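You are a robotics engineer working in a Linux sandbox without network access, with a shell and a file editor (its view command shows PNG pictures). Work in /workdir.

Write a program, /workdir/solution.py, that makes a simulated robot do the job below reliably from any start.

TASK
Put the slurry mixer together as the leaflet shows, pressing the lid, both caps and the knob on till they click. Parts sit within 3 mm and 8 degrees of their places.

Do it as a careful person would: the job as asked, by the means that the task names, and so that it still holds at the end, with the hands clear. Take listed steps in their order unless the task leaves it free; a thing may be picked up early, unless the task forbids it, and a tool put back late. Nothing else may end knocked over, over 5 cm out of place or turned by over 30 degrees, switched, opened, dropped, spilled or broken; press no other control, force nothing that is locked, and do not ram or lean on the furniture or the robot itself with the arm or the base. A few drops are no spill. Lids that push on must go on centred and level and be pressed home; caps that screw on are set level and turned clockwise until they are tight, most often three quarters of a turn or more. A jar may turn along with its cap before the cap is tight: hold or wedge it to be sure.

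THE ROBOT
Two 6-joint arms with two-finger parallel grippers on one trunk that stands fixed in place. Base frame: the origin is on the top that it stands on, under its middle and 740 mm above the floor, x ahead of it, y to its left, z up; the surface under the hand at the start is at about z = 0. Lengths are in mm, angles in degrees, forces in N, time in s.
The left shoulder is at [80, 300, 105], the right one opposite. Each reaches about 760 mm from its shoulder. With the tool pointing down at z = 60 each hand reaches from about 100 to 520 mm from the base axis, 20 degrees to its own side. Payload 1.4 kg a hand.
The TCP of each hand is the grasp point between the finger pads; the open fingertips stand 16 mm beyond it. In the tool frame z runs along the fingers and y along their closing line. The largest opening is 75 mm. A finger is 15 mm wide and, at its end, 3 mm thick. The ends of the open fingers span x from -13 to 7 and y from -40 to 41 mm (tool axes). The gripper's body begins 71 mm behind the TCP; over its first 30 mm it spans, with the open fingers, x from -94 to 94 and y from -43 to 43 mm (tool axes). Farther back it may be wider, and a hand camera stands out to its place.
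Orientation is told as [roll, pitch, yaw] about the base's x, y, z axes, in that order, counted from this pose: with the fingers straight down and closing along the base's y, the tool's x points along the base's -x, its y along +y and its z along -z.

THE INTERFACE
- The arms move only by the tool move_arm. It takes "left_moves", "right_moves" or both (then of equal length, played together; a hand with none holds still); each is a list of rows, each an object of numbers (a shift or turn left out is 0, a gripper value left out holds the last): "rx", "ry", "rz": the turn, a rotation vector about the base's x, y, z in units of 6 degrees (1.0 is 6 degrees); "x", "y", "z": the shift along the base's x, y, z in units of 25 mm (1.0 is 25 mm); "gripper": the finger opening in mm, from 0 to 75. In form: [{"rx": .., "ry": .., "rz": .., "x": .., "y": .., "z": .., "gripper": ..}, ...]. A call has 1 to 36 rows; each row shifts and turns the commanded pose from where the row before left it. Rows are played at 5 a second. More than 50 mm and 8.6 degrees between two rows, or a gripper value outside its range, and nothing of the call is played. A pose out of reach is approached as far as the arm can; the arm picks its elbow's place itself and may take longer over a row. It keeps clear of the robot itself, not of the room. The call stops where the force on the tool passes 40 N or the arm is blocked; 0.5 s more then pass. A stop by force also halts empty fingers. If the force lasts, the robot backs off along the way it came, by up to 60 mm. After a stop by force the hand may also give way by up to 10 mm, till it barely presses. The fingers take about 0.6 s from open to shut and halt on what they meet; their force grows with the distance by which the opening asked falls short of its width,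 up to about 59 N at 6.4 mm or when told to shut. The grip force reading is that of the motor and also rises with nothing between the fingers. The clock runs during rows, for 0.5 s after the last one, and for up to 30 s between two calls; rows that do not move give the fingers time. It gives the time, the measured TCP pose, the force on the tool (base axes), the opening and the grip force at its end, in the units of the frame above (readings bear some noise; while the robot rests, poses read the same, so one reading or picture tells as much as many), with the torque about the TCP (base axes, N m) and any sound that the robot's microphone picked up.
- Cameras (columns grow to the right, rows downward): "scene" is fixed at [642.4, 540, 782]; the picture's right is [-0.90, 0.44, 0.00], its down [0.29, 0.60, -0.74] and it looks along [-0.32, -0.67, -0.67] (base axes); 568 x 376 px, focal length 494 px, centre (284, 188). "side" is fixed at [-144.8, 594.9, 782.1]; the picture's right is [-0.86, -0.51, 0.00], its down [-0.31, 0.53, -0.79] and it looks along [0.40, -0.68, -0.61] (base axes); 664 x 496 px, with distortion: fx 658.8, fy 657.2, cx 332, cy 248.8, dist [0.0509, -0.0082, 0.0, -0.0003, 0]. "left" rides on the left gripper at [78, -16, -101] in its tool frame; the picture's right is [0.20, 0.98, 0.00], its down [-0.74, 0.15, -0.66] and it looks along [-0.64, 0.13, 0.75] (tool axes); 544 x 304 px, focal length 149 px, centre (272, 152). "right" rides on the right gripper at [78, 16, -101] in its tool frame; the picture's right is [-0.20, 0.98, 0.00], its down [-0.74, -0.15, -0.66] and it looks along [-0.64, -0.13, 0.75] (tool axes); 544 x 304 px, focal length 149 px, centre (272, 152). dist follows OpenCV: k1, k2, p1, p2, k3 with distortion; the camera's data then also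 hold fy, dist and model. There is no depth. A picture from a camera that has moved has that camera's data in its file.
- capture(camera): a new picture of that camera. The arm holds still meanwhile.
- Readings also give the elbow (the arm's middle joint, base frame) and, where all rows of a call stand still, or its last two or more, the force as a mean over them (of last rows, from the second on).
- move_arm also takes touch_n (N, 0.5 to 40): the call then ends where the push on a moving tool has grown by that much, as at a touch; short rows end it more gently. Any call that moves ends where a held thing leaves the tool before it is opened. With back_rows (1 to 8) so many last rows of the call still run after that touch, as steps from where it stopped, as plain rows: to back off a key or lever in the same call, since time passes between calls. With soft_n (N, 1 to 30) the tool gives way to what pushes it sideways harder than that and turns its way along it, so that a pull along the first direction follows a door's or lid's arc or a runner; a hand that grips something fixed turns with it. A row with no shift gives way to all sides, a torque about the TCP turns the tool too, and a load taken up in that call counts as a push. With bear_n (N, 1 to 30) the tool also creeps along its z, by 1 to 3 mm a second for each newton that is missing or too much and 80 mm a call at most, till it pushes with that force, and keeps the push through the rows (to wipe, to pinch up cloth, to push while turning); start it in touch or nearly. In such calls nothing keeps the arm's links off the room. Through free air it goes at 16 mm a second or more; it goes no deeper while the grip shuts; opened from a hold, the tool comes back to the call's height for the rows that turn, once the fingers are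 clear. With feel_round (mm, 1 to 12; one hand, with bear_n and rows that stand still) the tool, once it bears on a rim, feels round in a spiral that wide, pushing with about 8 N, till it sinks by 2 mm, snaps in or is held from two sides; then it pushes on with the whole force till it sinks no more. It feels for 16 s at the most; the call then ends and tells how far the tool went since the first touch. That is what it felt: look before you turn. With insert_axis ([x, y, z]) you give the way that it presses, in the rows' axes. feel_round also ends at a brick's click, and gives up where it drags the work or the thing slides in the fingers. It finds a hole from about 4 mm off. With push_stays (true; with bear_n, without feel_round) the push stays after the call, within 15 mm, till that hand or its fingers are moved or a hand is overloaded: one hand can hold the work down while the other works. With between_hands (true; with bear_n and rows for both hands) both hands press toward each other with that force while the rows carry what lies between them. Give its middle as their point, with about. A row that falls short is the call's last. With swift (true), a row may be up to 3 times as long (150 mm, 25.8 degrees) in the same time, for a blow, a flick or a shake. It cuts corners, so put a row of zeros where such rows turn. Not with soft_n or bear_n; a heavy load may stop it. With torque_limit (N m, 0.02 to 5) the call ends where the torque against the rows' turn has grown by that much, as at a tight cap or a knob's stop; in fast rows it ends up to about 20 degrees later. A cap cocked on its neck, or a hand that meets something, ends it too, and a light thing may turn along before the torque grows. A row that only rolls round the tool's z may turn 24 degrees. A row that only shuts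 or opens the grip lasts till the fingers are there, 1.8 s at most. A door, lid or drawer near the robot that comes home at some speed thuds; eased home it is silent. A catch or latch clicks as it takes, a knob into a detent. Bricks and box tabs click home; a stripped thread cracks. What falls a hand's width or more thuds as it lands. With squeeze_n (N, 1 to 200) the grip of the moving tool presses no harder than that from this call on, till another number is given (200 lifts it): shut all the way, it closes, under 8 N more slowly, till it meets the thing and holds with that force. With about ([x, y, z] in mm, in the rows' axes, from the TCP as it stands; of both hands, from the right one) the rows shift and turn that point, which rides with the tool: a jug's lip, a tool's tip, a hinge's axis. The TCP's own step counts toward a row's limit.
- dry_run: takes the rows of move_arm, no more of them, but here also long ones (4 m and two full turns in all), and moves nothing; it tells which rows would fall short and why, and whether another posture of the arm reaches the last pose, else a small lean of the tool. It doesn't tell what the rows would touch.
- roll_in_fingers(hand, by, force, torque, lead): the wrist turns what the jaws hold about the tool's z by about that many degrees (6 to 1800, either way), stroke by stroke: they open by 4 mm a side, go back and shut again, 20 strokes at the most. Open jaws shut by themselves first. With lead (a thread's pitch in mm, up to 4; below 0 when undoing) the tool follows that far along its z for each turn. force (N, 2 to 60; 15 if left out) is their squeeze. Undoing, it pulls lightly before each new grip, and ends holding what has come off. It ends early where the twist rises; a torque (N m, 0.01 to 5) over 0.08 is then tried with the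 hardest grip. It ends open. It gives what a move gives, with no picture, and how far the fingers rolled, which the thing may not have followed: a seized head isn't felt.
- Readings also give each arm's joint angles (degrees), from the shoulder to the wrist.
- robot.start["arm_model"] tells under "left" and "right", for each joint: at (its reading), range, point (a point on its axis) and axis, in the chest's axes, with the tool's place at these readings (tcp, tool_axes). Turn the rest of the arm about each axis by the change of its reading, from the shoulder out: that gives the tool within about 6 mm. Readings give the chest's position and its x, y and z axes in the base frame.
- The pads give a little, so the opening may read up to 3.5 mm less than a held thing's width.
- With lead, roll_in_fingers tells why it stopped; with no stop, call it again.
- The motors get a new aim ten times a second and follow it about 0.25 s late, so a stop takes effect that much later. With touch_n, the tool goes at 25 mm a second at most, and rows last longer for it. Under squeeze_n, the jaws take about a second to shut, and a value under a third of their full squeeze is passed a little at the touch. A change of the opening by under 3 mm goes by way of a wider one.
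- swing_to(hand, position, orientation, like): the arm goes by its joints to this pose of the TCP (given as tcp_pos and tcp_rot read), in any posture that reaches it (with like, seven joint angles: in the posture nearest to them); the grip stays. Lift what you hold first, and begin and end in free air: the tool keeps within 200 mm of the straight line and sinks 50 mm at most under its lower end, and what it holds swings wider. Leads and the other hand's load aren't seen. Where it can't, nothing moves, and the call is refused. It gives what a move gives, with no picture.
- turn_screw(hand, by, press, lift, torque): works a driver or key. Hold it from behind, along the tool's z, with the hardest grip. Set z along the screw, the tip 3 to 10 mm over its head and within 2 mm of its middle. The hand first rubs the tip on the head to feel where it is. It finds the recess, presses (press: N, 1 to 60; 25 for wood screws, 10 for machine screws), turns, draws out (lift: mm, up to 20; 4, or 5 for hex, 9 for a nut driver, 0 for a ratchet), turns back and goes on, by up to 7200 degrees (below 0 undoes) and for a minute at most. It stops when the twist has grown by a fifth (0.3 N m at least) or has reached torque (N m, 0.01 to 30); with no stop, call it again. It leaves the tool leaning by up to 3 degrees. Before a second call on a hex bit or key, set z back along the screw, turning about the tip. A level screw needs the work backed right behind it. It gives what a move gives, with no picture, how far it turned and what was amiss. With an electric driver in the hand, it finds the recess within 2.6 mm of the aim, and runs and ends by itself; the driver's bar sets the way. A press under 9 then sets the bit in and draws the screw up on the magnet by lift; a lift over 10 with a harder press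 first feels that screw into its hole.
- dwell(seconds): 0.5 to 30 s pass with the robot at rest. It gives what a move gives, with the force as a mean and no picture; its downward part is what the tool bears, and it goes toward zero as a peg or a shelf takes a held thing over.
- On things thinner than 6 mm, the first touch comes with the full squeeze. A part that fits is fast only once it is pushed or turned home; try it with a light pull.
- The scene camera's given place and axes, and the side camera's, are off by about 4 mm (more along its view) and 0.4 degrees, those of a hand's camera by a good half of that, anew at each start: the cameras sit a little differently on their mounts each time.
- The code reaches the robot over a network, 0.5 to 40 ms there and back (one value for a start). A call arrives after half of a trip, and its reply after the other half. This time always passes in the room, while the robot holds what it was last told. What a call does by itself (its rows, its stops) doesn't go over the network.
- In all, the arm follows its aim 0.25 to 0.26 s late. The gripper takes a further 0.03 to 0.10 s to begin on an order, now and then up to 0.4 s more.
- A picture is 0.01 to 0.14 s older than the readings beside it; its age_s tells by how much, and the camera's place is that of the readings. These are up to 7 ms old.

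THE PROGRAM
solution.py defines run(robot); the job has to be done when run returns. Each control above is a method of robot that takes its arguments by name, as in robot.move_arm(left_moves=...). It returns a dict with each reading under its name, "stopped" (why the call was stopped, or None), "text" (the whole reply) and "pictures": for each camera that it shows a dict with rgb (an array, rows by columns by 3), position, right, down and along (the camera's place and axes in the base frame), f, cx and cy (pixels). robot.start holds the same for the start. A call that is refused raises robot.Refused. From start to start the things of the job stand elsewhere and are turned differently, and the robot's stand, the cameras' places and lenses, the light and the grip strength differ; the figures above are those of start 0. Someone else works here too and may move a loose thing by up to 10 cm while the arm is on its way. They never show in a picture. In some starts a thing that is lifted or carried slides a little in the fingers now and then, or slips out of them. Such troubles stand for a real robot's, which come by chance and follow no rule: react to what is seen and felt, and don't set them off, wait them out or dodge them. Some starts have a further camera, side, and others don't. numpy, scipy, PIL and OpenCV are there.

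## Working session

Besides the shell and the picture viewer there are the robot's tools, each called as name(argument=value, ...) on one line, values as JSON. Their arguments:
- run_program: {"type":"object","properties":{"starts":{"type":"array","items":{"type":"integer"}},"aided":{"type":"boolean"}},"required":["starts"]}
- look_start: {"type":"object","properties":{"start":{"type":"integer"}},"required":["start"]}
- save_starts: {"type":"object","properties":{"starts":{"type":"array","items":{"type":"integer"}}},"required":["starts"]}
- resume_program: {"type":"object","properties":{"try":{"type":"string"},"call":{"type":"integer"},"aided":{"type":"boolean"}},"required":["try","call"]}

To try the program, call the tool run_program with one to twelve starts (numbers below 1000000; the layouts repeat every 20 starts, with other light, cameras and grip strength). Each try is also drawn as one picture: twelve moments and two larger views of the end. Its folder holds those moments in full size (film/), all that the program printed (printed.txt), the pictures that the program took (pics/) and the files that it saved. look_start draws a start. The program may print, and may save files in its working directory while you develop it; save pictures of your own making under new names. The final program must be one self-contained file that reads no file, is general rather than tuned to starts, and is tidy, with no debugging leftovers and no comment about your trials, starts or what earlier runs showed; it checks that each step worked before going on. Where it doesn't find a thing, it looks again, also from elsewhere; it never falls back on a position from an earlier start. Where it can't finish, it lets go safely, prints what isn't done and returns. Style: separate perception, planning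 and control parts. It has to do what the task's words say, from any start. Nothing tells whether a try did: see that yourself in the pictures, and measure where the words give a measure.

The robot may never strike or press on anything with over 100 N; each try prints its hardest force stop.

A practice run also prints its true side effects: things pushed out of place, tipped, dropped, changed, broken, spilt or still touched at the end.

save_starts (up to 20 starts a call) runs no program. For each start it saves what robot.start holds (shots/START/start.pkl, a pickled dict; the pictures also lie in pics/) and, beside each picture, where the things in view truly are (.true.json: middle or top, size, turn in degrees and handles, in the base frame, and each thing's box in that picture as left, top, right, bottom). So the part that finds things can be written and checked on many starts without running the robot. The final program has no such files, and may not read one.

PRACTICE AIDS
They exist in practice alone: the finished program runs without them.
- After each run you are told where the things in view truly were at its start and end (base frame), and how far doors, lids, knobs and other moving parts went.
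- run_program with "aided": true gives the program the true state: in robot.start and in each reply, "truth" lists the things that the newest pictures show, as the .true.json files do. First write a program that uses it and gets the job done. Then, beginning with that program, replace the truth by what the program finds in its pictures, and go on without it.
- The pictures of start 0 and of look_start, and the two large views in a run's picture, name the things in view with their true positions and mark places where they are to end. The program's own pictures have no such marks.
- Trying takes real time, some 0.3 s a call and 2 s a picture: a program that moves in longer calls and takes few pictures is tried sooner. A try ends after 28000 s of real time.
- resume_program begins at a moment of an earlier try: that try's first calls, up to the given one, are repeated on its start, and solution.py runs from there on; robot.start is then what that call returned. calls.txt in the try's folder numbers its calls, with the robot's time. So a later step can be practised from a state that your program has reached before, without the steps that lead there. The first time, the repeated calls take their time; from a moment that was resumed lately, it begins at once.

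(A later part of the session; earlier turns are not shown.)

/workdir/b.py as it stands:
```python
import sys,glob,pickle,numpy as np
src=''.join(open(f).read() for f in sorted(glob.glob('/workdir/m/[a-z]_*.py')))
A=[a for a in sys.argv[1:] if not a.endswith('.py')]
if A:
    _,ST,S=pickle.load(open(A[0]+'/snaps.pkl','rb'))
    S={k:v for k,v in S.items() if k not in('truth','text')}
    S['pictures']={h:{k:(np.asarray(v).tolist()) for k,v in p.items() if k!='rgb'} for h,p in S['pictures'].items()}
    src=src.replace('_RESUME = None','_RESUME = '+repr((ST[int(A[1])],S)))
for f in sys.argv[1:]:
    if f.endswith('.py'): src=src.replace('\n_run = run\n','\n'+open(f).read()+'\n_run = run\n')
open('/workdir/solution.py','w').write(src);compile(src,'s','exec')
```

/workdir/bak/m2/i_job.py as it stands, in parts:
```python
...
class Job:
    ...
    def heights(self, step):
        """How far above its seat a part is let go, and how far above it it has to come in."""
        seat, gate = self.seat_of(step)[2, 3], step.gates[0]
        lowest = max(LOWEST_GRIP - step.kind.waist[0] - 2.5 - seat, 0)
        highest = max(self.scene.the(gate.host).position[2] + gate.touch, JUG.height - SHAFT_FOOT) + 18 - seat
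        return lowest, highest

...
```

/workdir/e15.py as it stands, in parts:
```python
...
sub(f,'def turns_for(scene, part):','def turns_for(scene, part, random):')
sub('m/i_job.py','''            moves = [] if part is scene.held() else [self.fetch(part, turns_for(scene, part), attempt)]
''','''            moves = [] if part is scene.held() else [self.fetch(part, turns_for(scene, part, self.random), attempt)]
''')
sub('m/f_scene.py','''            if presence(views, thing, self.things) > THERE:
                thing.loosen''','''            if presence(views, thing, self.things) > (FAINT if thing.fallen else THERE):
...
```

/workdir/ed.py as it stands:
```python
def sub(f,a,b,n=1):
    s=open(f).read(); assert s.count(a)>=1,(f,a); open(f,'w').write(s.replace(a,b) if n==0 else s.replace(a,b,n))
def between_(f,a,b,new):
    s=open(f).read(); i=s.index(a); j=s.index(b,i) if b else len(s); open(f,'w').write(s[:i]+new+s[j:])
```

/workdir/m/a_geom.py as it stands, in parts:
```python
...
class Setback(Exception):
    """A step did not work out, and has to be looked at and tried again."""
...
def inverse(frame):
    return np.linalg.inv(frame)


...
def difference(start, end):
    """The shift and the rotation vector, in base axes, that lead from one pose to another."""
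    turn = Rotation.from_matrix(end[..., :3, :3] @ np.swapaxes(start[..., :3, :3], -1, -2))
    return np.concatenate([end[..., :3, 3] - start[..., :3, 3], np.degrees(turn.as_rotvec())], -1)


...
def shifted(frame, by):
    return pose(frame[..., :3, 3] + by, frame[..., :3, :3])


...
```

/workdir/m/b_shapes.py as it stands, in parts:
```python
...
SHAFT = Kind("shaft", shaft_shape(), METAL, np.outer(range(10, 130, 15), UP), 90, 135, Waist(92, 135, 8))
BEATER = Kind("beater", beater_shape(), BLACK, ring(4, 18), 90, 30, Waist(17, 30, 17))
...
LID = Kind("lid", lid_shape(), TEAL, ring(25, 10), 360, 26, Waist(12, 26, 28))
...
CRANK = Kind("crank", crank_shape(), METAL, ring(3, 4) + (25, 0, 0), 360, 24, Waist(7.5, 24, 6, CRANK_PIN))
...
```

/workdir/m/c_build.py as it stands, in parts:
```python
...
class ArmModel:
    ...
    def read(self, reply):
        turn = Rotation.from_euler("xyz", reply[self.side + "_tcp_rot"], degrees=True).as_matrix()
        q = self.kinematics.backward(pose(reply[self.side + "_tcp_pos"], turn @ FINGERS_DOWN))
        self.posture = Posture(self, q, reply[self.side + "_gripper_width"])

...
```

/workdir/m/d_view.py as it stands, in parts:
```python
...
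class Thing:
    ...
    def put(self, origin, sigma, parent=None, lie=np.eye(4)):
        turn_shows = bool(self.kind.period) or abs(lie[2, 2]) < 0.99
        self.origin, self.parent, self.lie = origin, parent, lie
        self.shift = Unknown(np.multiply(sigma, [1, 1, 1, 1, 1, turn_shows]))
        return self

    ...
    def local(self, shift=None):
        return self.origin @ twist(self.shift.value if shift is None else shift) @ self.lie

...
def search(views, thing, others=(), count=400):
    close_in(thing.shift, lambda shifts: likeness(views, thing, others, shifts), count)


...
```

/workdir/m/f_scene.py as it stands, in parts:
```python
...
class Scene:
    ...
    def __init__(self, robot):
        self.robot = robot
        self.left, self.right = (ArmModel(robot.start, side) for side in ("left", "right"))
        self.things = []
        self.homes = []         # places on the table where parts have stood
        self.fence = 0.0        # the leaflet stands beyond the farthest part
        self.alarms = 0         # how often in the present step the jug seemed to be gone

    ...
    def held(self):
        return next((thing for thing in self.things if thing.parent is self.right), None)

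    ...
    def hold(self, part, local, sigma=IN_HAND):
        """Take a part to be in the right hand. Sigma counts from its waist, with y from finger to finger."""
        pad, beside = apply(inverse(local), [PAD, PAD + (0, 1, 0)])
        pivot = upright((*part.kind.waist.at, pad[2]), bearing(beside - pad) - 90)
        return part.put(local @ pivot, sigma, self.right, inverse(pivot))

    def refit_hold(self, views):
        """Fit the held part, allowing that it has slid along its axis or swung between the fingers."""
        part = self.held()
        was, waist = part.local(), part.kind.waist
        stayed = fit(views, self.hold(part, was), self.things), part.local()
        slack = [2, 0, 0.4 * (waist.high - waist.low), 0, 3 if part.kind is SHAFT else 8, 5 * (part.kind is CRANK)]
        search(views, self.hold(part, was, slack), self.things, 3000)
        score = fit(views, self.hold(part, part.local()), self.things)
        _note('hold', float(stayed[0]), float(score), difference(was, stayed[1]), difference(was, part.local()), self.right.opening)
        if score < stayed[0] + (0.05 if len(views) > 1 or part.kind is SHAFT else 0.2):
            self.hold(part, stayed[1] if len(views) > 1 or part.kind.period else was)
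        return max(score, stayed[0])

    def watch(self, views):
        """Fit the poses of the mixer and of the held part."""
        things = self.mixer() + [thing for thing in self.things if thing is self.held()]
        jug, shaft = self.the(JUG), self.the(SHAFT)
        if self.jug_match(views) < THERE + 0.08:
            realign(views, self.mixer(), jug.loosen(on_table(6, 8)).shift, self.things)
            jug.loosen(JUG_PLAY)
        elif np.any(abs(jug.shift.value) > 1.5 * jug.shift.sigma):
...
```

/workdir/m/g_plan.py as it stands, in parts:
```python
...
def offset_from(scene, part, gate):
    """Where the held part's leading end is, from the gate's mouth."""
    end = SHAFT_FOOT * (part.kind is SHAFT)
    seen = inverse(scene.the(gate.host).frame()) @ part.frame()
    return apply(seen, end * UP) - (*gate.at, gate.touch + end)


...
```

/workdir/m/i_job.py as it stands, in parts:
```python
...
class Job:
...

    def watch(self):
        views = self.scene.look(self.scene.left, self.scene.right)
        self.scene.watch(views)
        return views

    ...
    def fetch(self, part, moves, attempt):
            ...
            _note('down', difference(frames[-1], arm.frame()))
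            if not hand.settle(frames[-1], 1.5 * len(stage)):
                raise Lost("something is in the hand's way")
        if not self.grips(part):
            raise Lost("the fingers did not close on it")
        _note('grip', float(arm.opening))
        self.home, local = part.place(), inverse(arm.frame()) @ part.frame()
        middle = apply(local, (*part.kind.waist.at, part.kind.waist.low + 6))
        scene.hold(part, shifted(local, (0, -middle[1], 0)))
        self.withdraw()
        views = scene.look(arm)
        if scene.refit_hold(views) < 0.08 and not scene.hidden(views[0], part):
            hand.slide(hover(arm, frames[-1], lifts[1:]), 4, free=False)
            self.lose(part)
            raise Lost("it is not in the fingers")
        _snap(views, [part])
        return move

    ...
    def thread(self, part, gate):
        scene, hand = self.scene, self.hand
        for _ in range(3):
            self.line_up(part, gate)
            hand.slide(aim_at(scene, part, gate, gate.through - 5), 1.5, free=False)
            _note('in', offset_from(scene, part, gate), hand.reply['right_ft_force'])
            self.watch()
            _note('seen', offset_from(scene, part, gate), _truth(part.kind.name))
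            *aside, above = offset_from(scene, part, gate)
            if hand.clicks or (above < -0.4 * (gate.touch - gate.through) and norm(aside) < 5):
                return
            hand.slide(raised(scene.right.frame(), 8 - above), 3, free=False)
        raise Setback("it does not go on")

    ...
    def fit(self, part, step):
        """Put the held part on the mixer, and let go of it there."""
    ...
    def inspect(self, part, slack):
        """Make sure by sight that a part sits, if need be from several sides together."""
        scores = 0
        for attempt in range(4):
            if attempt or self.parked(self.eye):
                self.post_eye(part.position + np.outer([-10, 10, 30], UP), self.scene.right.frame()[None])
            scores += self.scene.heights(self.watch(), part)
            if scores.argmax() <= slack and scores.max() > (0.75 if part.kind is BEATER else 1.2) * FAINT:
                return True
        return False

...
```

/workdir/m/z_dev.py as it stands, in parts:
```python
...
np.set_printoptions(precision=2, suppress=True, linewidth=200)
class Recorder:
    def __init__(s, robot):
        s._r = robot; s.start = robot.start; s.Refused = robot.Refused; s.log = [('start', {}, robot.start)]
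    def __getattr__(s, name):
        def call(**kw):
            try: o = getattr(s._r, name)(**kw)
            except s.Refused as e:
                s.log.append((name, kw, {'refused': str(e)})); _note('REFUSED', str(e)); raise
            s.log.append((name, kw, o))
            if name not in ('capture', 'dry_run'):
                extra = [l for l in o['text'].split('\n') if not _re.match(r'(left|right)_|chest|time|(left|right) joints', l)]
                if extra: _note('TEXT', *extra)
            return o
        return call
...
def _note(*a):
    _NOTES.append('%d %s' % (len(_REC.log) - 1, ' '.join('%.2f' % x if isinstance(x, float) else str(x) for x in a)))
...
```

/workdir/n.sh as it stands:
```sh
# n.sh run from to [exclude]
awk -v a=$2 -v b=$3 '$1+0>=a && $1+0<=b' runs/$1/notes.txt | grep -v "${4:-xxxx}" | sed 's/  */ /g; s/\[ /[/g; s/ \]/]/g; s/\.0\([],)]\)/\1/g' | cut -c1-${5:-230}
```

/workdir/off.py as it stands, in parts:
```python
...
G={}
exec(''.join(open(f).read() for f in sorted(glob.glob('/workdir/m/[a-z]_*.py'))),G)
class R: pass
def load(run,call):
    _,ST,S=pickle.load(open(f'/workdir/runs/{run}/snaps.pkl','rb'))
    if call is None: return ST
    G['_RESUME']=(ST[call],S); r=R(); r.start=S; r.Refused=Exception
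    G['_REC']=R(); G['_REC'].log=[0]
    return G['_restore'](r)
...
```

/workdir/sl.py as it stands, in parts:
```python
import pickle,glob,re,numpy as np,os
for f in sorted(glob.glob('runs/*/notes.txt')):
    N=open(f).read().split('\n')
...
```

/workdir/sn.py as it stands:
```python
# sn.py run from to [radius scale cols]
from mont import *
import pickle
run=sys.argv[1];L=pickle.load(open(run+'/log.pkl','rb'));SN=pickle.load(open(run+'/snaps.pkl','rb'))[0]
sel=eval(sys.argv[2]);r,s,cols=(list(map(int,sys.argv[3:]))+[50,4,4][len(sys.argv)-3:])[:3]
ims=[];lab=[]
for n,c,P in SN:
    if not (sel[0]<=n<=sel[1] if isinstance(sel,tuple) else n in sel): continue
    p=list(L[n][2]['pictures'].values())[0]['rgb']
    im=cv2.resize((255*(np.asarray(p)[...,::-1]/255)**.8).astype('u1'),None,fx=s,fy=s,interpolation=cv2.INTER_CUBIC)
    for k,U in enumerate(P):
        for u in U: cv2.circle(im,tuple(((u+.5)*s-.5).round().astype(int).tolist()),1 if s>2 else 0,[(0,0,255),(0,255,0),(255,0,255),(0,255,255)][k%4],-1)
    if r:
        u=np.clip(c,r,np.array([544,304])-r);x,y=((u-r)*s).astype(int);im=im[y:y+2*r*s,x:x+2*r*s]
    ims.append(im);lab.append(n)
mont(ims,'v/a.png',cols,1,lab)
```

```bash
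cd /workdir && cat m/c_build.py | sed -n 95,200p; cat m/g_plan.py
```

```text
    def loads(self, q):
        """The links' weight on shoulder, elbow and wrist, in units of about that on a level forearm."""
        pitch = np.radians(np.cumsum((q - self.SQUARE)[..., 1:4], -1))
        hand = -0.4 * np.sin(pitch[..., 2])
        fore = hand + np.cos(pitch[..., 1] - 0.24)
        return np.stack([fore + 1.6 * np.sin(pitch[..., 0]), fore, hand], -1)

    def levers(self, q, point):
        """How a point that rides on the hand moves with each joint, in mm per radian."""
        links = self.links(q)
        return np.array([np.cross(link[:3, :3] @ axis, point - apply(link, at))
                         for link, axis, at in zip(links, self.axes, self.points)])


class Unknown:
    """Numbers to be estimated, each expected within its sigma of zero."""

    def __init__(self, sigma):
        self.sigma = np.maximum(np.array(sigma, float), 1e-3)
        self.value = np.zeros(len(self.sigma))


class ArmModel:
    """Where an arm truly is, given its readings and what pictures have told of their errors."""

    def __init__(self, start, side):
        self.side = side
        self.kinematics = Kinematics(start, side)
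        self.base_error = Unknown([7, 7, 7, 1.3, 1.3, 1.3])
        self.joint_error = Unknown([1.5] * 6)
        self.sag = Unknown([0.5] * 3)
        self.mount_error = Unknown([2, 2, 2, 0.3, 0.3, 0.3])
        self.errors = [self.base_error, self.joint_error, self.sag, self.mount_error]
        self.drift = Unknown([3, 3, 3, 0.6, 0.6, 0.6])      # what the model misses where the hand now is
        self.posture = None
        self.read(start)
        self.mount = inverse(self.kinematics.forward(self.q)) @ camera_pose(start["pictures"][side])

    @property
    def q(self):
        return self.posture.q

    @property
    def opening(self):
        return self.posture.opening

    def read(self, reply):
        turn = Rotation.from_euler("xyz", reply[self.side + "_tcp_rot"], degrees=True).as_matrix()
        q = self.kinematics.backward(pose(reply[self.side + "_tcp_pos"], turn @ FINGERS_DOWN))
        self.posture = Posture(self, q, reply[self.side + "_gripper_width"])

    def read_picture(self, picture):
        q = self.kinematics.backward(camera_pose(picture) @ inverse(self.mount))
        self.posture = Posture(self, q, self.opening)

    def frame(self):
        return self.posture.frame()

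    def unknowns(self):
        return self.posture.unknowns()

    def _base(self):
        foot = pose(self.kinematics.foot)
        return foot @ twist(self.base_error.value) @ inverse(foot)

    def _slip(self, q):
        """True minus read joint angles: a fixed part, and the give under the links' weight."""
        slip = np.zeros(np.shape(q)) + self.joint_error.value
        slip[..., 1:4] += self.kinematics.loads(q) * (1, 1, 3) * self.sag.value
        return slip

    def links(self, q):
        return self._base() @ self.kinematics.links(q + self._slip(q))

    def pose_at(self, q):
        return self.links(q)[..., 5, :, :] @ self.kinematics.tool @ twist(self.drift.value)

    def joints_for(self, tool):
        q = self.kinematics.backward(inverse(self._base()) @ tool @ inverse(twist(self.drift.value)))
        return q - self._slip(q - self._slip(q))


class Posture:
    """A hand at one moment. The joints have some play that the readings do not show."""

    def __init__(self, arm, q, opening):
        self.arm, self.q, self.opening = arm, q, opening
        self.play = Unknown([0.15, 0.04, 0.05, 0.1, 0.15, 0.1])

    def frame(self):
        return self.arm.pose_at(self.q + self.play.value)

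    def unknowns(self):
        return self.arm.errors + [self.arm.drift, self.play]


def camera_pose(picture):
    axes = np.array([picture[k] for k in ("right", "down", "along")], float).T
    return pose(picture["position"], Rotation.from_matrix(axes).as_matrix())


# ======================================================================
# Planning: free space and paths
# ======================================================================

MAST = Shape().bulk(50, 0, 85).bulk(16, 0, 2000)        # the camera post on the base's origin
CLUTTER = 50.0                                          # how high other things beside the parts may be


def gap_to_bar(points, start, end):
    bar = (end - start)[..., None, :]
    points = points - start[..., None, :]
    share = (np.sum(points * bar, -1) / np.sum(bar * bar, -1)).clip(0, 1)
    return norm(points - share[..., None] * bar, axis=-1)


def arm_balls(arm, q, tool_balls):
    """Centres and radii of balls that fill the hand (these first) and the arm, for a stack of postures."""
    links = arm.links(q)
    _, shoulder, elbow, fore, wrist, _ = arm.kinematics.points
    centres = np.concatenate([apply(arm.pose_at(q), tool_balls[:, :3]),
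                              apply(links[:, 3], [wrist + (58, 0, 0)]),
                              apply(links[:, 2], np.linspace(fore, elbow + (50, 0, 60), 5)),
                              apply(links[:, 1], np.linspace(elbow, shoulder, 6))], 1)
    return centres, np.r_[tool_balls[:, 3], [42.0] * 12]


class Space:
    """The room that an arm has, with the things and the other arm where they now are."""

    def __init__(self, scene, arm, openings=(), ignore=(), other_at=None):
        self.arm, self.fence, self.yard = arm, scene.fence, scene.yard()
        other = scene.other(arm)
        self.hand = np.unique(np.concatenate([hand_balls(opening, arm.mount[:3, 3])
                                              for opening in openings or [arm.opening]]), axis=0)
        self.berth = 20.0 if other_at is None else 40.0
        things = [t for t in scene.things if t not in ignore]
        self.obstacles = [(t.shape, inverse(t.frame())) for t in things if t.parent is not arm]
        loads = [np.pad(apply(t.local(), t.shape.samples[::3, :3]), ((0, 0), (0, 1)))
                 for t in things if t.parent is arm]
        self.balls = np.concatenate([self.hand, *loads])
        other_at = other.q[None] if other_at is None else other_at
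        centres, radii = arm_balls(other, other_at, hand_balls(other.opening, other.mount[:3, 3]))
        self.other = centres.reshape(-1, 3), np.tile(radii, len(other_at))

    def _from_own_arm(self, centres):
        """A lenient measure, since the robot's dry run has the last word on this."""
        hand, foot = centres[:, :len(self.hand)], self.arm.kinematics.foot
        gaps = np.minimum(gap_to_bar(hand, centres[:, -1], centres[:, -6]) - 42,
                          gap_to_bar(hand, foot, foot + 110 * UP) - 48)
        return (gaps - self.hand[:, 3] + 8 * (self.hand[:, 0] > 20)).min(1) / 2

    def _from_robot(self, centres, radii):
        gaps = (MAST.distance(centres) - radii).min(1) - 4
        for k in np.flatnonzero(cdist(centres[:, 0], self.other[0]).min(1) < 330):
            apart = cdist(centres[k], self.other[0]) - radii[:, None] - self.other[1]
            gaps[k] = min(gaps[k], apart.min() - self.berth)
        return gaps

    def _from_things(self, centres, radii):
        z = centres[..., 2]
        outside = (centres[..., :2] @ self.yard[:, :2].T + self.yard[:, 2]).max(-1)
        gaps = [(centres - (self.fence, 0, 0)) @ LEAFLET_LEAN[:, 2], np.where(radii > 5, z, 2 * z + 25),
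                np.maximum(z - CLUTTER, 65 - outside)]
        gaps += [shape.distance(apply(into, centres)) for shape, into in self.obstacles]
        return (np.min(gaps, 0) - radii).min(1)

    def clearance(self, q):
        """Distance to the nearest thing, for a stack of postures; -99 where the arm cannot go at all."""
        result = np.full(len(q), -99.0)
        able = self.arm.kinematics.room(q) > 2.5
        if able.any():
            centres, radii = arm_balls(self.arm, q[able], self.balls)
            gaps = np.minimum(self._from_things(centres[:, :-6], radii[:-6]), self._from_own_arm(centres))
            result[able] = np.where(self._from_robot(centres, radii) > 0, gaps, -99)
        return result

    def slack(self, path, margin):
        """By how much a path keeps more than the margin, which shrinks toward ends that are near things."""
        gaps = self.clearance(path)
        tips = self.arm.pose_at(path)[:, :3, 3]
        needs = [max(gaps[end], 0) - 2 + 0.15 * norm(tips - tips[end], axis=1) for end in (0, -1)]
        leaving = np.minimum.accumulate(gaps < 0) & (norm(tips - tips[0], axis=1) < 25)
        return np.min(gaps - np.minimum(np.min(needs, 0), margin), where=~leaving, initial=99)

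    def paths(self, goal):
        """Free paths from where the arm is, the shortest first."""
        if self.clearance(goal[None])[0] < -2:
            return
        random, start = np.random.default_rng(0), self.arm.q
        lift = np.array([0, -0.25, -1, 0, 0, 0])
        routes = [[start, goal]]
        for a, b in itertools.product((0, 8, 16, 28, 42, 60), repeat=2):
            routes.append([start, start + a * lift, goal + b * lift, goal])
        for _ in range(120):
            vias = [end + random.uniform(0, 60) * lift + random.normal(size=6) * (8, 10, 6, 12, 12, 25)
                    for end in (start, goal)]
            routes.append([start, *self.arm.kinematics.within(vias, 4), goal])
        routes.sort(key=lambda route: norm(np.diff(route, axis=0), axis=1).sum())
        for margin, route in itertools.product((28, 14), routes):
            legs = [np.linspace(a, b, int(norm((b - a) * (1, 1, 1, 0.7, 0.6, 0.4)) / 2) + 2)
                    for a, b in zip(route, route[1:])]
            path = np.concatenate(legs)
            if self.slack(np.r_[path[::5], path[-1:]], margin) > 0 and self.slack(path, margin) > 0:
                yield path


# ======================================================================
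# Planning: seats, grasps and viewpoints
# ======================================================================

SPREAD = 16.0                           # how much wider than a part the fingers open to take it
HOVER = 50.0                            # how far above a grasp the hand comes in
LOWEST_GRIP = 95.0                      # how low the fingertips go into the jug beside the shaft
AT_EASE = 25.0                          # the rating of a hand pose with room all round
YAWS = np.arange(0, 360, 7.5)

# hold: the hand's pose in the part's frame. place: the part's pose where it is taken, its seat if final.
Move = namedtuple("Move", "score hold place final")


def seat_of(scene, step):
    """Where a part is to end, turned as the leaflet shows it."""
    host, yaw = scene.the(step.host).frame(), yaw_of(scene.the(JUG).frame())
    if step.host is SHAFT:
        yaw += wrap(yaw_of(host) - yaw, 90)
    return upright(apply(host, step.seat), yaw)


def heights_of(scene, step):
    """How far above its seat a part is let go, and how far above it it has to come in."""
    seat, gate = seat_of(scene, step)[2, 3], step.gates[0]
    lowest = max(LOWEST_GRIP - step.kind.waist.low - 2.5 - seat, 0)
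    highest = max(scene.the(gate.host).position[2] + gate.touch, JUG.height - SHAFT_FOOT) + 28 - seat
    return lowest, highest


def aim_at(scene, part, gate, height):
    """The hand's pose that has the held part on a gate's axis at this height."""
    host = scene.the(gate.host).frame()
    if part.kind is LID:
        host = pose(apply(host, height * UP) - height * UP, scene.the(JUG).frame()[:3, :3])
    turn = yaw_of(inverse(host) @ part.frame())
    if part.kind.period:
        turn -= wrap(turn, 360 if part.kind is LID else 90)
    return host @ upright((*gate.at, height), turn) @ inverse(part.local())


def offset_from(scene, part, gate):
    """Where the held part's leading end is, from the gate's mouth."""
    end = SHAFT_FOOT * (part.kind is SHAFT)
    seen = inverse(scene.the(gate.host).frame()) @ part.frame()
    return apply(seen, end * UP) - (*gate.at, gate.touch + end)


def crank_amiss(scene, regard=0.15):
    """The turn that brings the crank in line with the jug's handle; with a regard of one, the beaters instead."""
    crank = yaw_of(scene.the(CRANK).frame())
    lag = np.mean([wrap(yaw_of(thing.frame()) - crank, 90) for thing in scene.things if thing.kind is BEATER])
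    return wrap(yaw_of(scene.the(JUG).frame()) - crank) - regard * np.clip(lag, -10, 10)


def works_of(scene):
    """Points that have to be in view to tell how the beaters and the crank are turned."""
    rings = {BEATER: ring(34, 10), CRANK: ring(11, 22) + (*CRANK_PIN, 0)}
    return np.concatenate([apply(thing.frame(), rings[thing.kind]) for thing in scene.things if thing.kind in rings])


def hover(arm, frames, lift):
    """Hand poses lifted straight up, but curving outward where the arm's own shoulder is in the way."""
    out = (frames[..., :3, 3] - arm.kinematics.foot) * (1, 1, 0)
    cramped = np.clip((150 - norm(out, axis=-1, keepdims=True)) / 60, 0, 1)
    lift = np.asarray(lift, float)[..., None]
    return shifted(frames, lift * UP + unit(out) * cramped * lift ** 2 / HOVER)


def grasps_of(kind, lens):
    """Hand poses in a part's frame, and how good each is in itself."""
    yaws, tilts = (a.ravel() for a in np.meshgrid(YAWS, np.arange(-35, 56, 5)))
    frames = hand_pose((*kind.waist.at, 0), yaws, tilts) @ pose(-PAD)
    tips = apply(frames, [(FINGER[0, 1], 0, 16), (FINGER[0, 2], 0, 16)])[..., 2].min(1)
    frames = raised(frames, kind.waist.low + 2.5 - tips)
    keep = {SHAFT: yaws % 90 == 0, BEATER: abs(yaws % 90 - 45) <= 15}.get(kind, True)
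    for spread in (6, SPREAD):
        balls = hand_balls(kind.waist.width + spread, lens)
        keep = keep & ((kind.shape.distance(apply(frames, balls[:, :3])) - balls[:, 3]).min(1) > 0)
    return frames[keep], -0.15 * abs(tilts[keep] - 25)


def ease(space, frames, lifts, least=1.0):
    """How comfortably the hand can stand at each of these poses and at some heights above them."""
    stack, arm, scores = frames.reshape(-1, 4, 4), space.arm, []
    _, distinct, index = np.unique(stack.round(2) + 0.0, axis=0, return_index=True, return_inverse=True)
    for lift in lifts:
        q = arm.joints_for(hover(arm, stack[distinct], lift))
        gap, room = space.clearance(q), np.minimum(arm.kinematics.room(q), (q[:, 2] - Kinematics.STRETCHED) / 2)
        strain = abs(q[:, 4:] - (90, 0)) @ (0.06, 0.02)
        strain += (12 - gap).clip(0) ** 2 / 4 + 15 * (1 - np.sqrt(room.clip(0, 14) / 14))
        scores.append(np.where((gap > least) & (room > least + 1.5), AT_EASE - strain, -np.inf))
    return np.min(scores, 0)[index].reshape(frames.shape[:-2])


def free_spots(scene, part):
    """Handy places on the table where the part can be put down, the best first."""
    spots = np.array([(a + b) / 2 for a, b in itertools.combinations_with_replacement(scene.homes, 2)])
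    gaps = np.min([t.shape.distance(apply(inverse(t.frame()), spots + 15 * UP))
                   for t in scene.things if t is not part], 0)
    gaps = gaps - norm(part.shape.samples[:, :2] - part.kind.waist.at, axis=1).max()
    merit = gaps.clip(max=35) - 0.15 * abs(norm(spots - scene.right.kinematics.foot, axis=1) - 280)
    return [spots[k] for k in np.argsort(-merit) if gaps[k] > 8]


def hemmed_in(scene, part):
    """Whether the hand has much less room to take a part once the shaft stands in the jug."""
    space = Space(scene, scene.right, [part.kind.waist.width + SPREAD], [part])
    frames = part.frame() @ grasps_of(part.kind, scene.right.mount[:3, 3])[0]
    now = ease(space, frames, (0, HOVER / 2, HOVER)).max()
    space.obstacles.append((SHAFT.shape, inverse(seat_of(scene, STEPS[0]))))
    return ease(space, frames, (0, HOVER / 2, HOVER)).max() < now - 3


def moves_for(scene, part, step, detour=16):
    """Ways to hold a part and take it on, the best first.

    It goes to its seat where one hold suits both places. Otherwise it is first put down
    on a free spot, turned the right way, to be taken anew from there; that costs `detour`.
    """
    arm, seat = scene.right, seat_of(scene, step)
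    openings = [part.kind.waist.width + spread for spread in (-2, SPREAD)]
    space = Space(scene, arm, openings, [part])
    astride = step.gates[0].host is SHAFT and part.kind.waist.at == AXIS     # the shaft passes between the fingers
    at_seat = Space(scene, arm, openings, [part, scene.the(SHAFT)]) if astride else space
    lowest, highest = heights_of(scene, step)
    seats = seat @ turned(YAWS[YAWS % (part.kind.period or 7.5) == 0])
    grasps, merit = grasps_of(part.kind, arm.mount[:3, 3])
    seating = ease(at_seat, seats @ grasps[:, None], (lowest + 8, highest))
    onward = merit + seating.max(1)
    if part.parent is arm:
        holds, taking = inverse(part.local())[None], np.zeros(1)
        seating = ease(at_seat, seats @ holds[:, None], (lowest + 8, highest - 20), -1)
    else:
        holds, taking = grasps, merit + ease(space, part.frame() @ grasps, (0, HOVER / 2, HOVER))
    options = [(seats, seating, True)]
    for spot in free_spots(scene, part)[:2] if part.kind is not SHAFT else ():
        places = upright(spot, YAWS) @ inverse(pose((*part.kind.waist.at, 0)))
        taking_again = ease(space, places @ grasps[:, None], (0, HOVER))
        putting = taking_again if holds is grasps else ease(space, places @ holds[:, None], (0, HOVER))
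        options.append((places, putting + (taking_again + onward[:, None]).max(0) - 2 * AT_EASE - detour, False))
    moves = []
    for places, scores, final in options:
        moves += [Move(score, hold, places[k], final)
                  for score, hold, k in zip(taking + scores.max(1), holds, scores.argmax(1)) if score > -99]
    return sorted(moves, key=lambda move: -move.score)


def turns_for(scene, part, random):
    """Ways to take a tumbled part and put it down more upright, or else where that is easier to do."""
    def hands(at, yaws):
        return hand_pose(at, yaws[:, None], np.array([-30, -12, 5, 25, 45])) @ pose(-PAD)

    arm, frame, waist = scene.right, part.frame(), part.kind.waist
    space = Space(scene, arm, [waist.width + spread for spread in (-2, SPREAD)], [part])
    middle = np.maximum(apply(frame, max((waist.low + waist.high) / 2, 10) * UP), (-np.inf, -np.inf, 11.5))
    takes = hands(middle, YAWS if lean_of(frame) > 150 else bearing(frame[:3, 2]) + np.arange(0, 360, 90))
    sites = np.concatenate([hands(arm.kinematics.foot + reach * heading(way) + middle * UP, way + YAWS[:21:2] - 75)
                            for reach in range(200, 350, 20) for way in range(-30, 100, 10)])
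    cramped = -(arm.joints_for(sites)[..., 1] + 20).clip(max=0)
    comfort = ease(space, sites, (0, HOVER)) - cramped + random.normal(size=cramped.shape)
    moves = []
    for take, taking in zip(takes, ease(space, takes, (0, HOVER / 2, HOVER))):
        for before, after in ((0, -1), (-1, 0), (1, 1), (2, 2), (3, 3)):
            hold = inverse(frame) @ take[before]
            ahead, _, up = (hands(UP, np.zeros(1))[0, after] @ inverse(hold))[:3, 2]
            next_take = after if up > 0.7 else 0 if ahead > 0 else -1
            best = np.argmax(comfort[:, after] + comfort[:, next_take].clip(-10))
            place, by_its_ends = part.shape.grounded(sites[best, after] @ inverse(hold)), abs(hold[2, 1])
            score = taking[before] + comfort[best, after] + lean_of(frame) - lean_of(place) - 20 * by_its_ends
            moves.append(Move(score, hold, place, False))
    return [move for move in moves if move.score > -20]


def viewpoints(space, points, across, screens, random):
    """Postures from which the hand's camera sees these points well, the best first.

    The view is wanted across the given bearing, and past the screens: shapes with their poses.
    """
    arm, count = space.arm, 18000
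    toward, dip, far = random.uniform((0, 15, 150), (360, 45, 340), (count, 3)).T
    eyes = points.mean(0) + far[:, None] * (np.outer(heading(dip)[:, 1], UP) - heading(toward) * heading(dip)[:, :1])
    frames = hand_pose(eyes, toward + random.uniform(-65, 65, count), random.uniform(-5, 45, count))
    frames = frames @ pose(-arm.mount[:3, 3])
    seen = apply(inverse(frames @ arm.mount), points)
    right, down = np.moveaxis(seen[..., :2] / seen[..., 2:].clip(1), -1, 0)
    shown = np.all((abs(right) < 1.45) & (abs(down) < 0.85) & (down < 0.9 * abs(right) - 0.4), 1)
    q = arm.joints_for(frames)
    cost = far / 170 + 0.002 * abs(q - arm.q).max(1) + 0.01 * abs(abs(wrap(toward - across, 180)) - 75)
    picks = np.flatnonzero(shown & (arm.kinematics.room(q) > 6) & (frames[:, 2, 3] > 85))
    batches = np.array_split(picks[np.argsort(cost[picks])], 12)
    free = (k for batch in batches for k in batch[space.clearance(q[batch]) > 25])
    picks = np.fromiter(itertools.islice(free, 40), int)
    for k, (shape, frame) in itertools.product(picks, screens):
        into = inverse(frame)
        cost[k] += shape.hides(apply(into, points + 12 * unit(eyes[k] - points)), apply(into, eyes[k]), 4).mean()
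    return q[picks[np.argsort(cost[picks])]]
```

```bash
cd /workdir && cat > /tmp/e.py <<'EOF'
import sys; sys.path.insert(0,'/workdir')
from ed import *
f='m/f_scene.py'
between_(f,"    def refit_hold(","    def watch(",'''    def refit_hold(self, views):
        """Fit the held part, allowing that it has slid along its axis or swung between the fingers."""
        def fitted(local, slack=None):
            if slack:
                search(views, self.hold(part, local, slack), self.things, 3000)
            return fit(views, self.hold(part, part.local() if slack else local), self.things), part.local()

        part = self.held()
        was, waist = part.local(), part.kind.waist
        slack = [2, 0, 0.4 * (waist.high - waist.low), 0, 3 if part.kind is SHAFT else 8, 5 * (part.kind is CRANK)]
        stayed = fitted(was)
        moved = max(fitted(was, slack), fitted(self.grasped, slack), key=lambda result: result[0])
        _note('hold', float(stayed[0]), float(moved[0]), difference(was, stayed[1]), difference(was, moved[1]), self.right.opening)
        if moved[0] > stayed[0] + (0.05 if len(views) > 1 or part.kind is SHAFT else 0.2):
            self.hold(part, moved[1])
        else:
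            self.hold(part, stayed[1] if len(views) > 1 or part.kind.period else was)
        return max(moved[0], stayed[0])

''')
sub(f,'''        self.alarms = 0 ''','''        self.grasped = None     # the pose that the held part had in the hand when the fingers closed
        self.alarms = 0 ''')
f='m/i_job.py'
sub(f,'''        scene.hold(part, shifted(local, (0, -middle[1], 0)))
''','''        scene.grasped = shifted(local, (0, -middle[1], 0))
        scene.hold(part, scene.grasped)
''')
EOF
python3 /tmp/e.py; cat > rp.py <<'EOF'
# rp.py RUN UPTO [FROM]: replay a dev run's replies through the present code and print its notes
import pickle,glob,sys,re,numpy as np
G={}
exec(''.join(open(f).read() for f in sorted(glob.glob('/workdir/m/[a-z]_*.py'))),G)
L=pickle.load(open(f'/workdir/runs/{sys.argv[1]}/log.pkl','rb')); N=int(sys.argv[2]); F=int(sys.argv[3]) if len(sys.argv)>3 else 0
class Done(BaseException): pass
class Fake:
    class Refused(Exception): pass
    start=L[0][2]; n=0
    def __getattr__(s,name):
        def call(**kw):
            Fake.n+=1
            if Fake.n>N or L[Fake.n][0]!=name: print('end at',Fake.n,name); raise Done
            return L[Fake.n][2]
        return call
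G['_REC']=G['Recorder'](Fake())
try: G['_run'](G['_REC'])
except Done: pass
for l in G['_NOTES']:
    if int(l.split()[0])>=F and 'drift' not in l: print(re.sub(r' +',' ',l)[:220])
EOF
timeout 550 python3 rp.py 037_start203 63 52; sed -n 1,75p m/c_build.py | head -5; grep -n "Gate\|Step(" m/*.py
```

```text
end at 62 move_arm
53 hold 0.54 0.60 [ 0.46 0.88 -0.29 2.56 -0. 3.29] [-0.98 -0.66 22.59 2.82 -6.93 2.96] 7.40
56 hold 0.69 0.69 [-0.04 -0.95 -1.37 2.24 -0.01 2.56] [ 0.79 0.44 -11.36 0.2 3.43 0.53] 7.40
56 watch jug 0.49 [-0.33 0.49 0. -0. -0. -0.26] shaft 0.69 [-0.64 0.09 1.2 0.04 0.16 -0.31]
56 jugmatch 1 0.49 [0.49] [ 356.75 -113.73 0. ]
60 hold 0.40 0.58 [-2.71 -0.77 2.62 0.89 -1.46 0.89] [ 0.26 2.15 -18.33 -3.91 6.76 -3.44] 7.40
60 watch jug 0.41 [-0.56 0.86 0. 0. 0. -0.48] shaft 0.58 [-0.05 0. -0.11 -0.01 -0.04 -0.27]
60 jugmatch 2 0.41 [0.39, 0.51] [ 357.12 -113.49 0. ]
# ======================================================================
# Models: the robot
# ======================================================================

JOINTS = [0, 1, 3, 4, 5, 6]     # the readings list a seventh joint that these arms do not have
m/b_shapes.py:202:Gate = namedtuple("Gate", "host at touch through")
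m/b_shapes.py:207:OVER_SHAFT = Gate(SHAFT, AXIS, SHAFT_TOP, SHAFT_TOP - 16)
m/b_shapes.py:209:    Step(SHAFT, JUG, (0, 0, 24), [0.3, 0.3, 0.2, 1.5, 1.5, 6], [Gate(JUG, AXIS, 42, 24)], False),
m/b_shapes.py:210:    Step(BEATER, SHAFT, (0, 0, 4.3), SLACK, [OVER_SHAFT], False),
m/b_shapes.py:211:    Step(SPACER, SHAFT, (0, 0, 34.7), SNUG, [OVER_SHAFT], False),
m/b_shapes.py:212:    Step(BEATER, SHAFT, (0, 0, 46.4), SLACK, [OVER_SHAFT], False),
m/b_shapes.py:213:    Step(LID, JUG, (0, 0, 102.5), SNUG, [OVER_SHAFT, Gate(JUG, AXIS, 110, 102.5)], True),
m/b_shapes.py:214:    Step(SPOUT_CAP, LID, (*SPOUT, 12.5), SNUG, [Gate(LID, SPOUT, 19, 12.5)], True),
m/b_shapes.py:215:    Step(BUSH, SHAFT, (0, 0, 90.5), SNUG, [OVER_SHAFT, Gate(LID, AXIS, 25, 12)], False),
m/b_shapes.py:216:    Step(CRANK, SHAFT, (0, 0, 114.5), [0.2, 0.2, 0.3, 0.5, 3, 3], [Gate(SHAFT, AXIS, SHAFT_TOP, 115)], False),
m/b_shapes.py:217:    Step(SHAFT_CAP, SHAFT, (0, 0, 126.5), SNUG, [Gate(SHAFT, AXIS, SHAFT_TOP, 127)], True),
m/b_shapes.py:218:    Step(KNOB, CRANK, (*CRANK_PIN, 7.5), SNUG, [Gate(CRANK, CRANK_PIN, 24, 8)], True),
```

```bash
cd /workdir && cat > /tmp/e.py <<'EOF'
import sys; sys.path.insert(0,'/workdir')
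from ed import *
f='m/i_job.py'
sub(f,'''        """Make sure by sight that a part sits, if need be from several sides together."""
''','''        """Make sure by sight that a part sits, if need be from other sides. Thin wires may take several views."""
''')
sub(f,'''            scores += self.scene.heights(self.watch(), part)
''','''            scores = self.scene.heights(self.watch(), part) + scores * (part.kind is BEATER)
''')
sub(f,'''            _note('in', offset_from(scene, part, gate), hand.reply['right_ft_force'])
''','''            _note('in', offset_from(scene, part, gate), hand.reply['right_ft_force'])
            if part.kind is SHAFT and offset_from(scene, part, gate)[2] < gate.through - gate.touch - 3.5:
                raise Setback("it went down beside its socket")
''')
EOF
python3 /tmp/e.py; python3 b.py; grep "placed lid" runs/03[5-7]*/notes.txt | sed 's/notes.txt//' | python3 -c "
import sys,re
for l in sys.stdin:
    m=re.findall(r'\], (-?[\d.]+), (\d+),',l)
    if len(m)==2: print(l.split('/')[1], (float(m[0][0])-float(m[1][0])+180)%360-180, end='; ')
"; grep -n "grasp lid" runs/037_start182/notes.txt
```

```text
035_start160 1.0; 035_start161 0.0; 035_start162 1.0; 035_start163 0.0; 035_start164 -1.0; 035_start167 1.0; 035_start169 0.0; 035_start174 0.0; 035_start175 -1.0; 035_start178 -2.0; 036_start165 0.0; 036_start168 -1.0; 036_start170 1.0; 036_start171 -2.0; 036_start172 1.0; 036_start173 1.0; 036_start176 0.0; 036_start177 0.0; 036_start187 1.0; 037_start166 0.0; 037_start179 0.0; 037_start182 6.0; 037_start200 0.0; 037_start201 0.0; 037_start204 0.0; 037_start205 0.0; 037_start207 1.0; 037_start208 -1.0; 037_start209 0.0; 037_start210 0.0; 293:329 grasp lid 48.27 True tilt 30 [ -2.  10. 119.  26.  90.  -1.] [ 21.  16.  88.  53. 100.  18.]
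```

```bash
cd /workdir && sh n.sh 037_start182 329 385 "drift\|settle\|jugmatch" 260
```

```text
329 SAVE 4 cpu 119
329 grasp lid 48.27 True tilt 30 [-2. 10. 119. 26. 90. -1.] [21. 16. 88. 53. 100. 18.]
332 checkjug 0.43
334 checkjug 0.34
334 confirm lid 0.64 [0.62 -0.39 0. -0. 0. -0.55]
335 down [0.55 0.6 -0.75 0.07 0.21 0.29]
336 checkjug 0.38
336 confirm lid 0.60 [0.48 -0.12 0. 0. 0. -0.43]
337 down [-0.31 0.06 0.56 -0.12 0.08 0.2]
338 grip 27.60
340 hold 0.63 0.64 [0.35 0.28 -1.29 0.96 0.56 2.44] [0.37 0.29 -1.37 -0.02 0.43 0.83] 27.60
343 hold 0.63 0.63 [-0.75 -0.22 0.97 1.01 -0.09 1.36] [-0.89 -0.29 1.18 1. -0.21 1.23] 27.60
343 watch jug 0.60 [-0.07 -0.57 0. -0. -0. 0.39] shaft 0.46 [-0.09 0.02 -0.02 -0.21 -0.29 -0.23] lid 0.66 [0.16 -0.09 -0.1 -0.07 -0.18 -2.86]
345 RESYNC left [-0.13 -1.08 2.41 -0.42 0.04 -0.03] [34. 42. 37. 57. 82. -7.]
348 hold 0.57 0.57 [0.24 0.17 -0.45 -0.27 -0.33 0.55] [0.29 0.14 -0.48 -0.25 -0.32 0.59] 27.60
348 watch jug 0.57 [0.16 -0.52 0. -0. -0. 0.14] shaft 0.39 [-0.17 0.16 -0.1 0.08 0.2 -0.78] lid 0.59 [0.18 0.06 -0.07 -0.2 0.41 -0.3]
351 watch jug 0.60 [0.05 -0.2 0. -0. -0. 0.25] shaft 0.29 [-0.27 0.19 -0.07 -0.06 0.34 0.74] lid 0.56 [-0.22 0.22 0.34 0.2 -0.13 2.01]
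351 lined [-0.75 0.44 7.06] miss [-0.58 0.12 -1.2 -0.11 0.44 0.1]
355 watch jug 0.61 [0.07 -0.23 0. -0. -0. 0.31] shaft 0.21 [-0.3 0.18 -0.11 -0.02 0.34 0.28] lid 0.57 [-0.01 -0.03 -0. 0.09 -0.3 0.38]
355 lined [-0.08 -0.29 3.31] miss [0.04 -0.39 0.29 -0.09 0.12 0.09]
356 in [-0.69 -0.47 -22.11] [0.9, 0.5, 0.9]
358 watch jug 0.57 [-0.12 -0.21 0. -0. 0. 0.4] shaft 0.04 [-0.26 0.06 -0.1 -0.33 0.31 -2.27] lid 0.57 [0.45 0.29 -0.42 -1.17 -0.1 -1.6]
358 seen [-0.95 -0.53 -22.18] [([447, -167, 149], 118, 1, [135, 163])]
361 watch jug 0.56 [-0.31 -0.33 0. -0. 0. 0.2] shaft 0.34 [-0.25 0.12 -0.03 -0.03 0.12 1.24] lid 0.53 [0. 0.28 -0.45 -0.11 0.27 -1.12]
361 lined [0.73 0.19 6.4] miss [-0.08 0.48 -1.11 -0.4 0.14 -0.12]
365 watch jug 0.55 [-0.08 -0.67 0. -0. -0. 0.12] shaft 0.36 [-0.23 0.17 0.05 -0.1 0.15 0.97] lid 0.47 [0.02 0.15 -0.02 -0.01 -0.05 0.48]
365 lined [-1.13 0.53 3.01] miss [0.23 -0.92 0.05 -0.21 0.07 -0.1]
368 watch jug 0.56 [-0.26 -0.43 0. -0. -0. 0.15] shaft 0.44 [-0.26 0.02 0.03 -0.16 0.25 -1.44] lid 0.55 [0.13 -0.18 -0.03 0.04 0.07 -0.57]
368 lined [0.63 0.01 3.23] miss [-0.46 0.42 0.28 0.07 0.15 -0.08]
369 in [-0.25 -0.39 -6.66] [2.7, 1.4, 2.6]
371 watch jug 0.58 [0.01 -0.43 0. -0. -0. -0.1] shaft 0.48 [-0.19 0.12 0.04 -0.1 0.28 0.86] lid 0.52 [0.03 -0.35 0.42 1.01 0.47 2.02]
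371 seen [0.69 -0.49 -5.6] [([448, -167, 117], 120, 1, [103, 131])]
372 press 8 [0.7, -0.3, 6.6] 0
373 press 14 [0.9, 0.2, 12.7] 0
374 TEXT heard: snap
374 press 20 [0.4, 0.9, 16.3] 1
377 placed lid [([448, -167, 115], 120, 0, [102, 128])] [([439, -149, 55], 114, 0, [0, 110])]
379 RESYNC left [1.71 0.34 -0.78 -0.46 0.95 1.25] [-2. -20. 96. 70. 89. -1.]
380 SAVE 5 cpu 129
380 grasp spout cap 42.22 True tilt 25 [56. 18. 109. 32. 89. -2.] [19. 28. 68. 63. 91. 3.]
383 checkjug 0.53
385 confirm spout cap 0.80 [0.06 0.05 -0. -0. 0. 0.]
```

```bash
cd /workdir && python3 sn.py runs/037_start182 "[336,343,347,350,357,364,367,368]" 70 3 4; grep -n "LID\b" m/b_shapes.py; grep -n -A12 "^LID" m/b_shapes.py; python3 - <<'EOF'
import pickle
L=pickle.load(open('runs/037_start182/log.pkl','rb'))
for i in range(334,378):
    o=L[i][2]
    if L[i][0]!='move_arm': continue
    t=[t for t in o.get('truth',[]) if t['name']=='mixer lid']
    print(i,o.get('right_tcp_rot'),[(x['centre'],x['tilt'],x['yaw']) for x in t])
EOF
```

```text
190:LID = Kind("lid", lid_shape(), TEAL, ring(25, 10), 360, 26, Waist(12, 26, 28))
213:    Step(LID, JUG, (0, 0, 102.5), SNUG, [OVER_SHAFT, Gate(JUG, AXIS, 110, 102.5)], True),
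214:    Step(SPOUT_CAP, LID, (*SPOUT, 12.5), SNUG, [Gate(LID, SPOUT, 19, 12.5)], True),
215:    Step(BUSH, SHAFT, (0, 0, 90.5), SNUG, [OVER_SHAFT, Gate(LID, AXIS, 25, 12)], False),
190:LID = Kind("lid", lid_shape(), TEAL, ring(25, 10), 360, 26, Waist(12, 26, 28))
191-SPOUT_CAP = Kind("spout cap", Shape().drum(10.35, 0.8, 14.2), BLUE, ring(5, 8), 0, 15, Waist(0, 15, 21))
192-BUSH = Kind("bush", Shape().drum(8.85, 0.8, 14.0).drum(12.3, 14.0, 23.4).square(SQUARE_HOLE, 23.4),
193-            WHITE, ring(8.5, 20), 90, 24, Waist(12.5, 24, 24))
194-CRANK = Kind("crank", crank_shape(), METAL, ring(3, 4) + (25, 0, 0), 360, 24, Waist(7.5, 24, 6, CRANK_PIN))
195-SHAFT_CAP = Kind("shaft cap", Shape().drum(10.15, 0.8, 14.1), BLACK, ring(5, 8), 0, 15, Waist(0, 15, 21))
196-KNOB = Kind("knob", Shape().drum(10.6, 0.8, 26.4), ORANGE, ring(5, 14), 0, 28, Waist(8, 28, 22))
197-# The leans at which the parts that tumble easily can come to rest after a fall, as far as their outlines differ.
198-TUMBLES = {SPACER: [90], BUSH: [75, 90, 180], SPOUT_CAP: [90], SHAFT_CAP: [90], KNOB: [90]}
199-
200-# A gate is a place where a part has to be lined up: on which part's axis, and from
201-# which height to which the part's own origin then goes down there.
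202-Gate = namedtuple("Gate", "host at touch through")
335 [-0.2, -25.1, -1.9] [([435.0, -316.0, 13.0], 0, 112.0)]
337 [-0.2, -25.4, -1.9] [([435.0, -316.0, 13.0], 0, 112.0)]
338 [-0.2, -25.4, -1.9] [([435.0, -316.0, 13.0], 0, 112.0)]
339 [-0.2, -25.3, -1.9] [([437.0, -316.0, 63.0], 0, 112.0)]
342 [-2.2, -25.7, 4.2] [([450.0, -167.0, 201.0], 1, 114.0)]
345 [-2.2, -25.8, 4.2] [([450.0, -167.0, 201.0], 1, 114.0)]
346 [-2.2, -25.8, 4.2] [([450.0, -167.0, 201.0], 1, 114.0)]
349 [-1.7, -25.5, 9.9] [([447.0, -166.0, 178.0], 1, 120.0)]
352 [-2.3, -25.6, 8.4] [([448.0, -167.0, 173.0], 1, 118.0)]
353 [-2.2, -25.8, 8.3] [([448.0, -167.0, 174.0], 1, 118.0)]
356 [-2.2, -25.3, 8.2] [([447.0, -167.0, 149.0], 1, 118.0)]
359 [-1.1, -25.2, 8.8] [([447.0, -167.0, 129.0], 0, 119.0)]
362 [-0.6, -25.6, 9.5] [([448.0, -168.0, 124.0], 0, 120.0)]
363 [-0.5, -25.5, 9.6] [([448.0, -169.0, 126.0], 0, 120.0)]
366 [-0.3, -25.4, 8.9] [([447.0, -167.0, 126.0], 1, 120.0)]
369 [-0.4, -26.1, 9.7] [([448.0, -167.0, 117.0], 1, 120.0)]
372 [-0.6, -25.8, 9.8] [([447.0, -167.0, 116.0], 1, 120.0)]
373 [-0.8, -25.4, 9.9] [([447.0, -167.0, 116.0], 1, 120.0)]
374 [-1.0, -24.9, 10.1] [([448.0, -167.0, 115.0], 0, 120.0)]
375 [-0.6, -25.9, 9.9] [([448.0, -167.0, 115.0], 0, 120.0)]
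376 [-0.5, -26.0, 9.9] [([448.0, -167.0, 115.0], 0, 120.0)]
377 [-0.4, -26.6, 9.9] [([448.0, -167.0, 115.0], 0, 120.0)]
```

View /workdir/v/a.png

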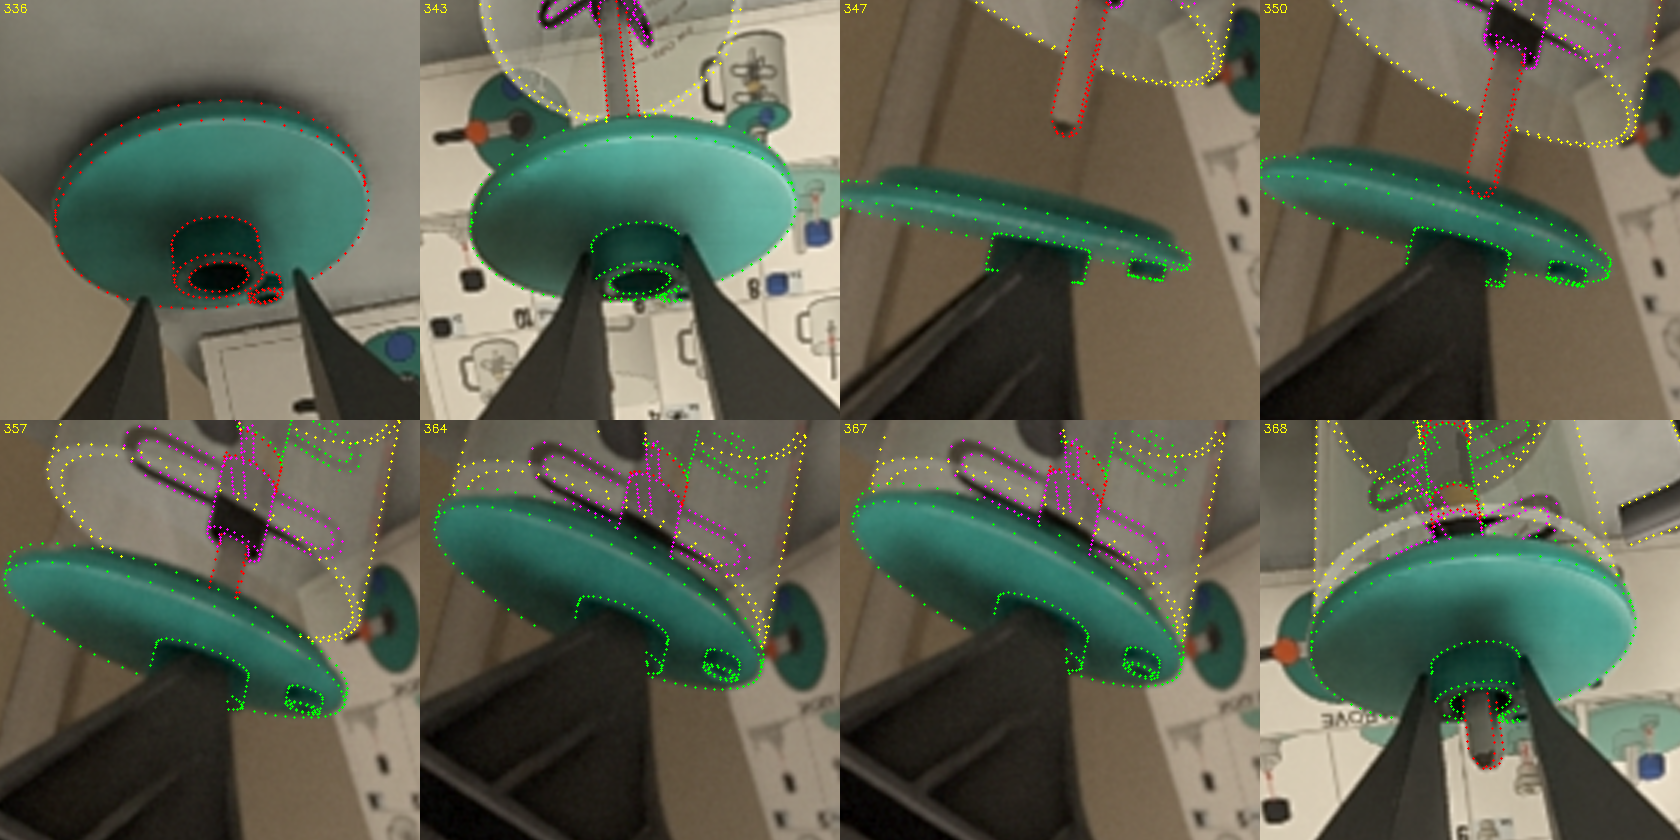

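```bash
cd /workdir && cat > /tmp/e.py <<'EOF'
import sys; sys.path.insert(0,'/workdir')
from ed import *
f='m/f_scene.py'
sub(f,'''        return part.put(local @ pivot, sigma, self.right, inverse(pivot))
''','''        if part.kind is LID:    # its turn shows only in the spout, which a finger may hide
            sigma = [*sigma[:5], sigma[5] / 5]
        return part.put(local @ pivot, sigma, self.right, inverse(pivot))
''')
EOF
python3 /tmp/e.py; python3 b.py; rm -rf bak/m10; cp -r m bak/m10
```

```text
(no output)
```

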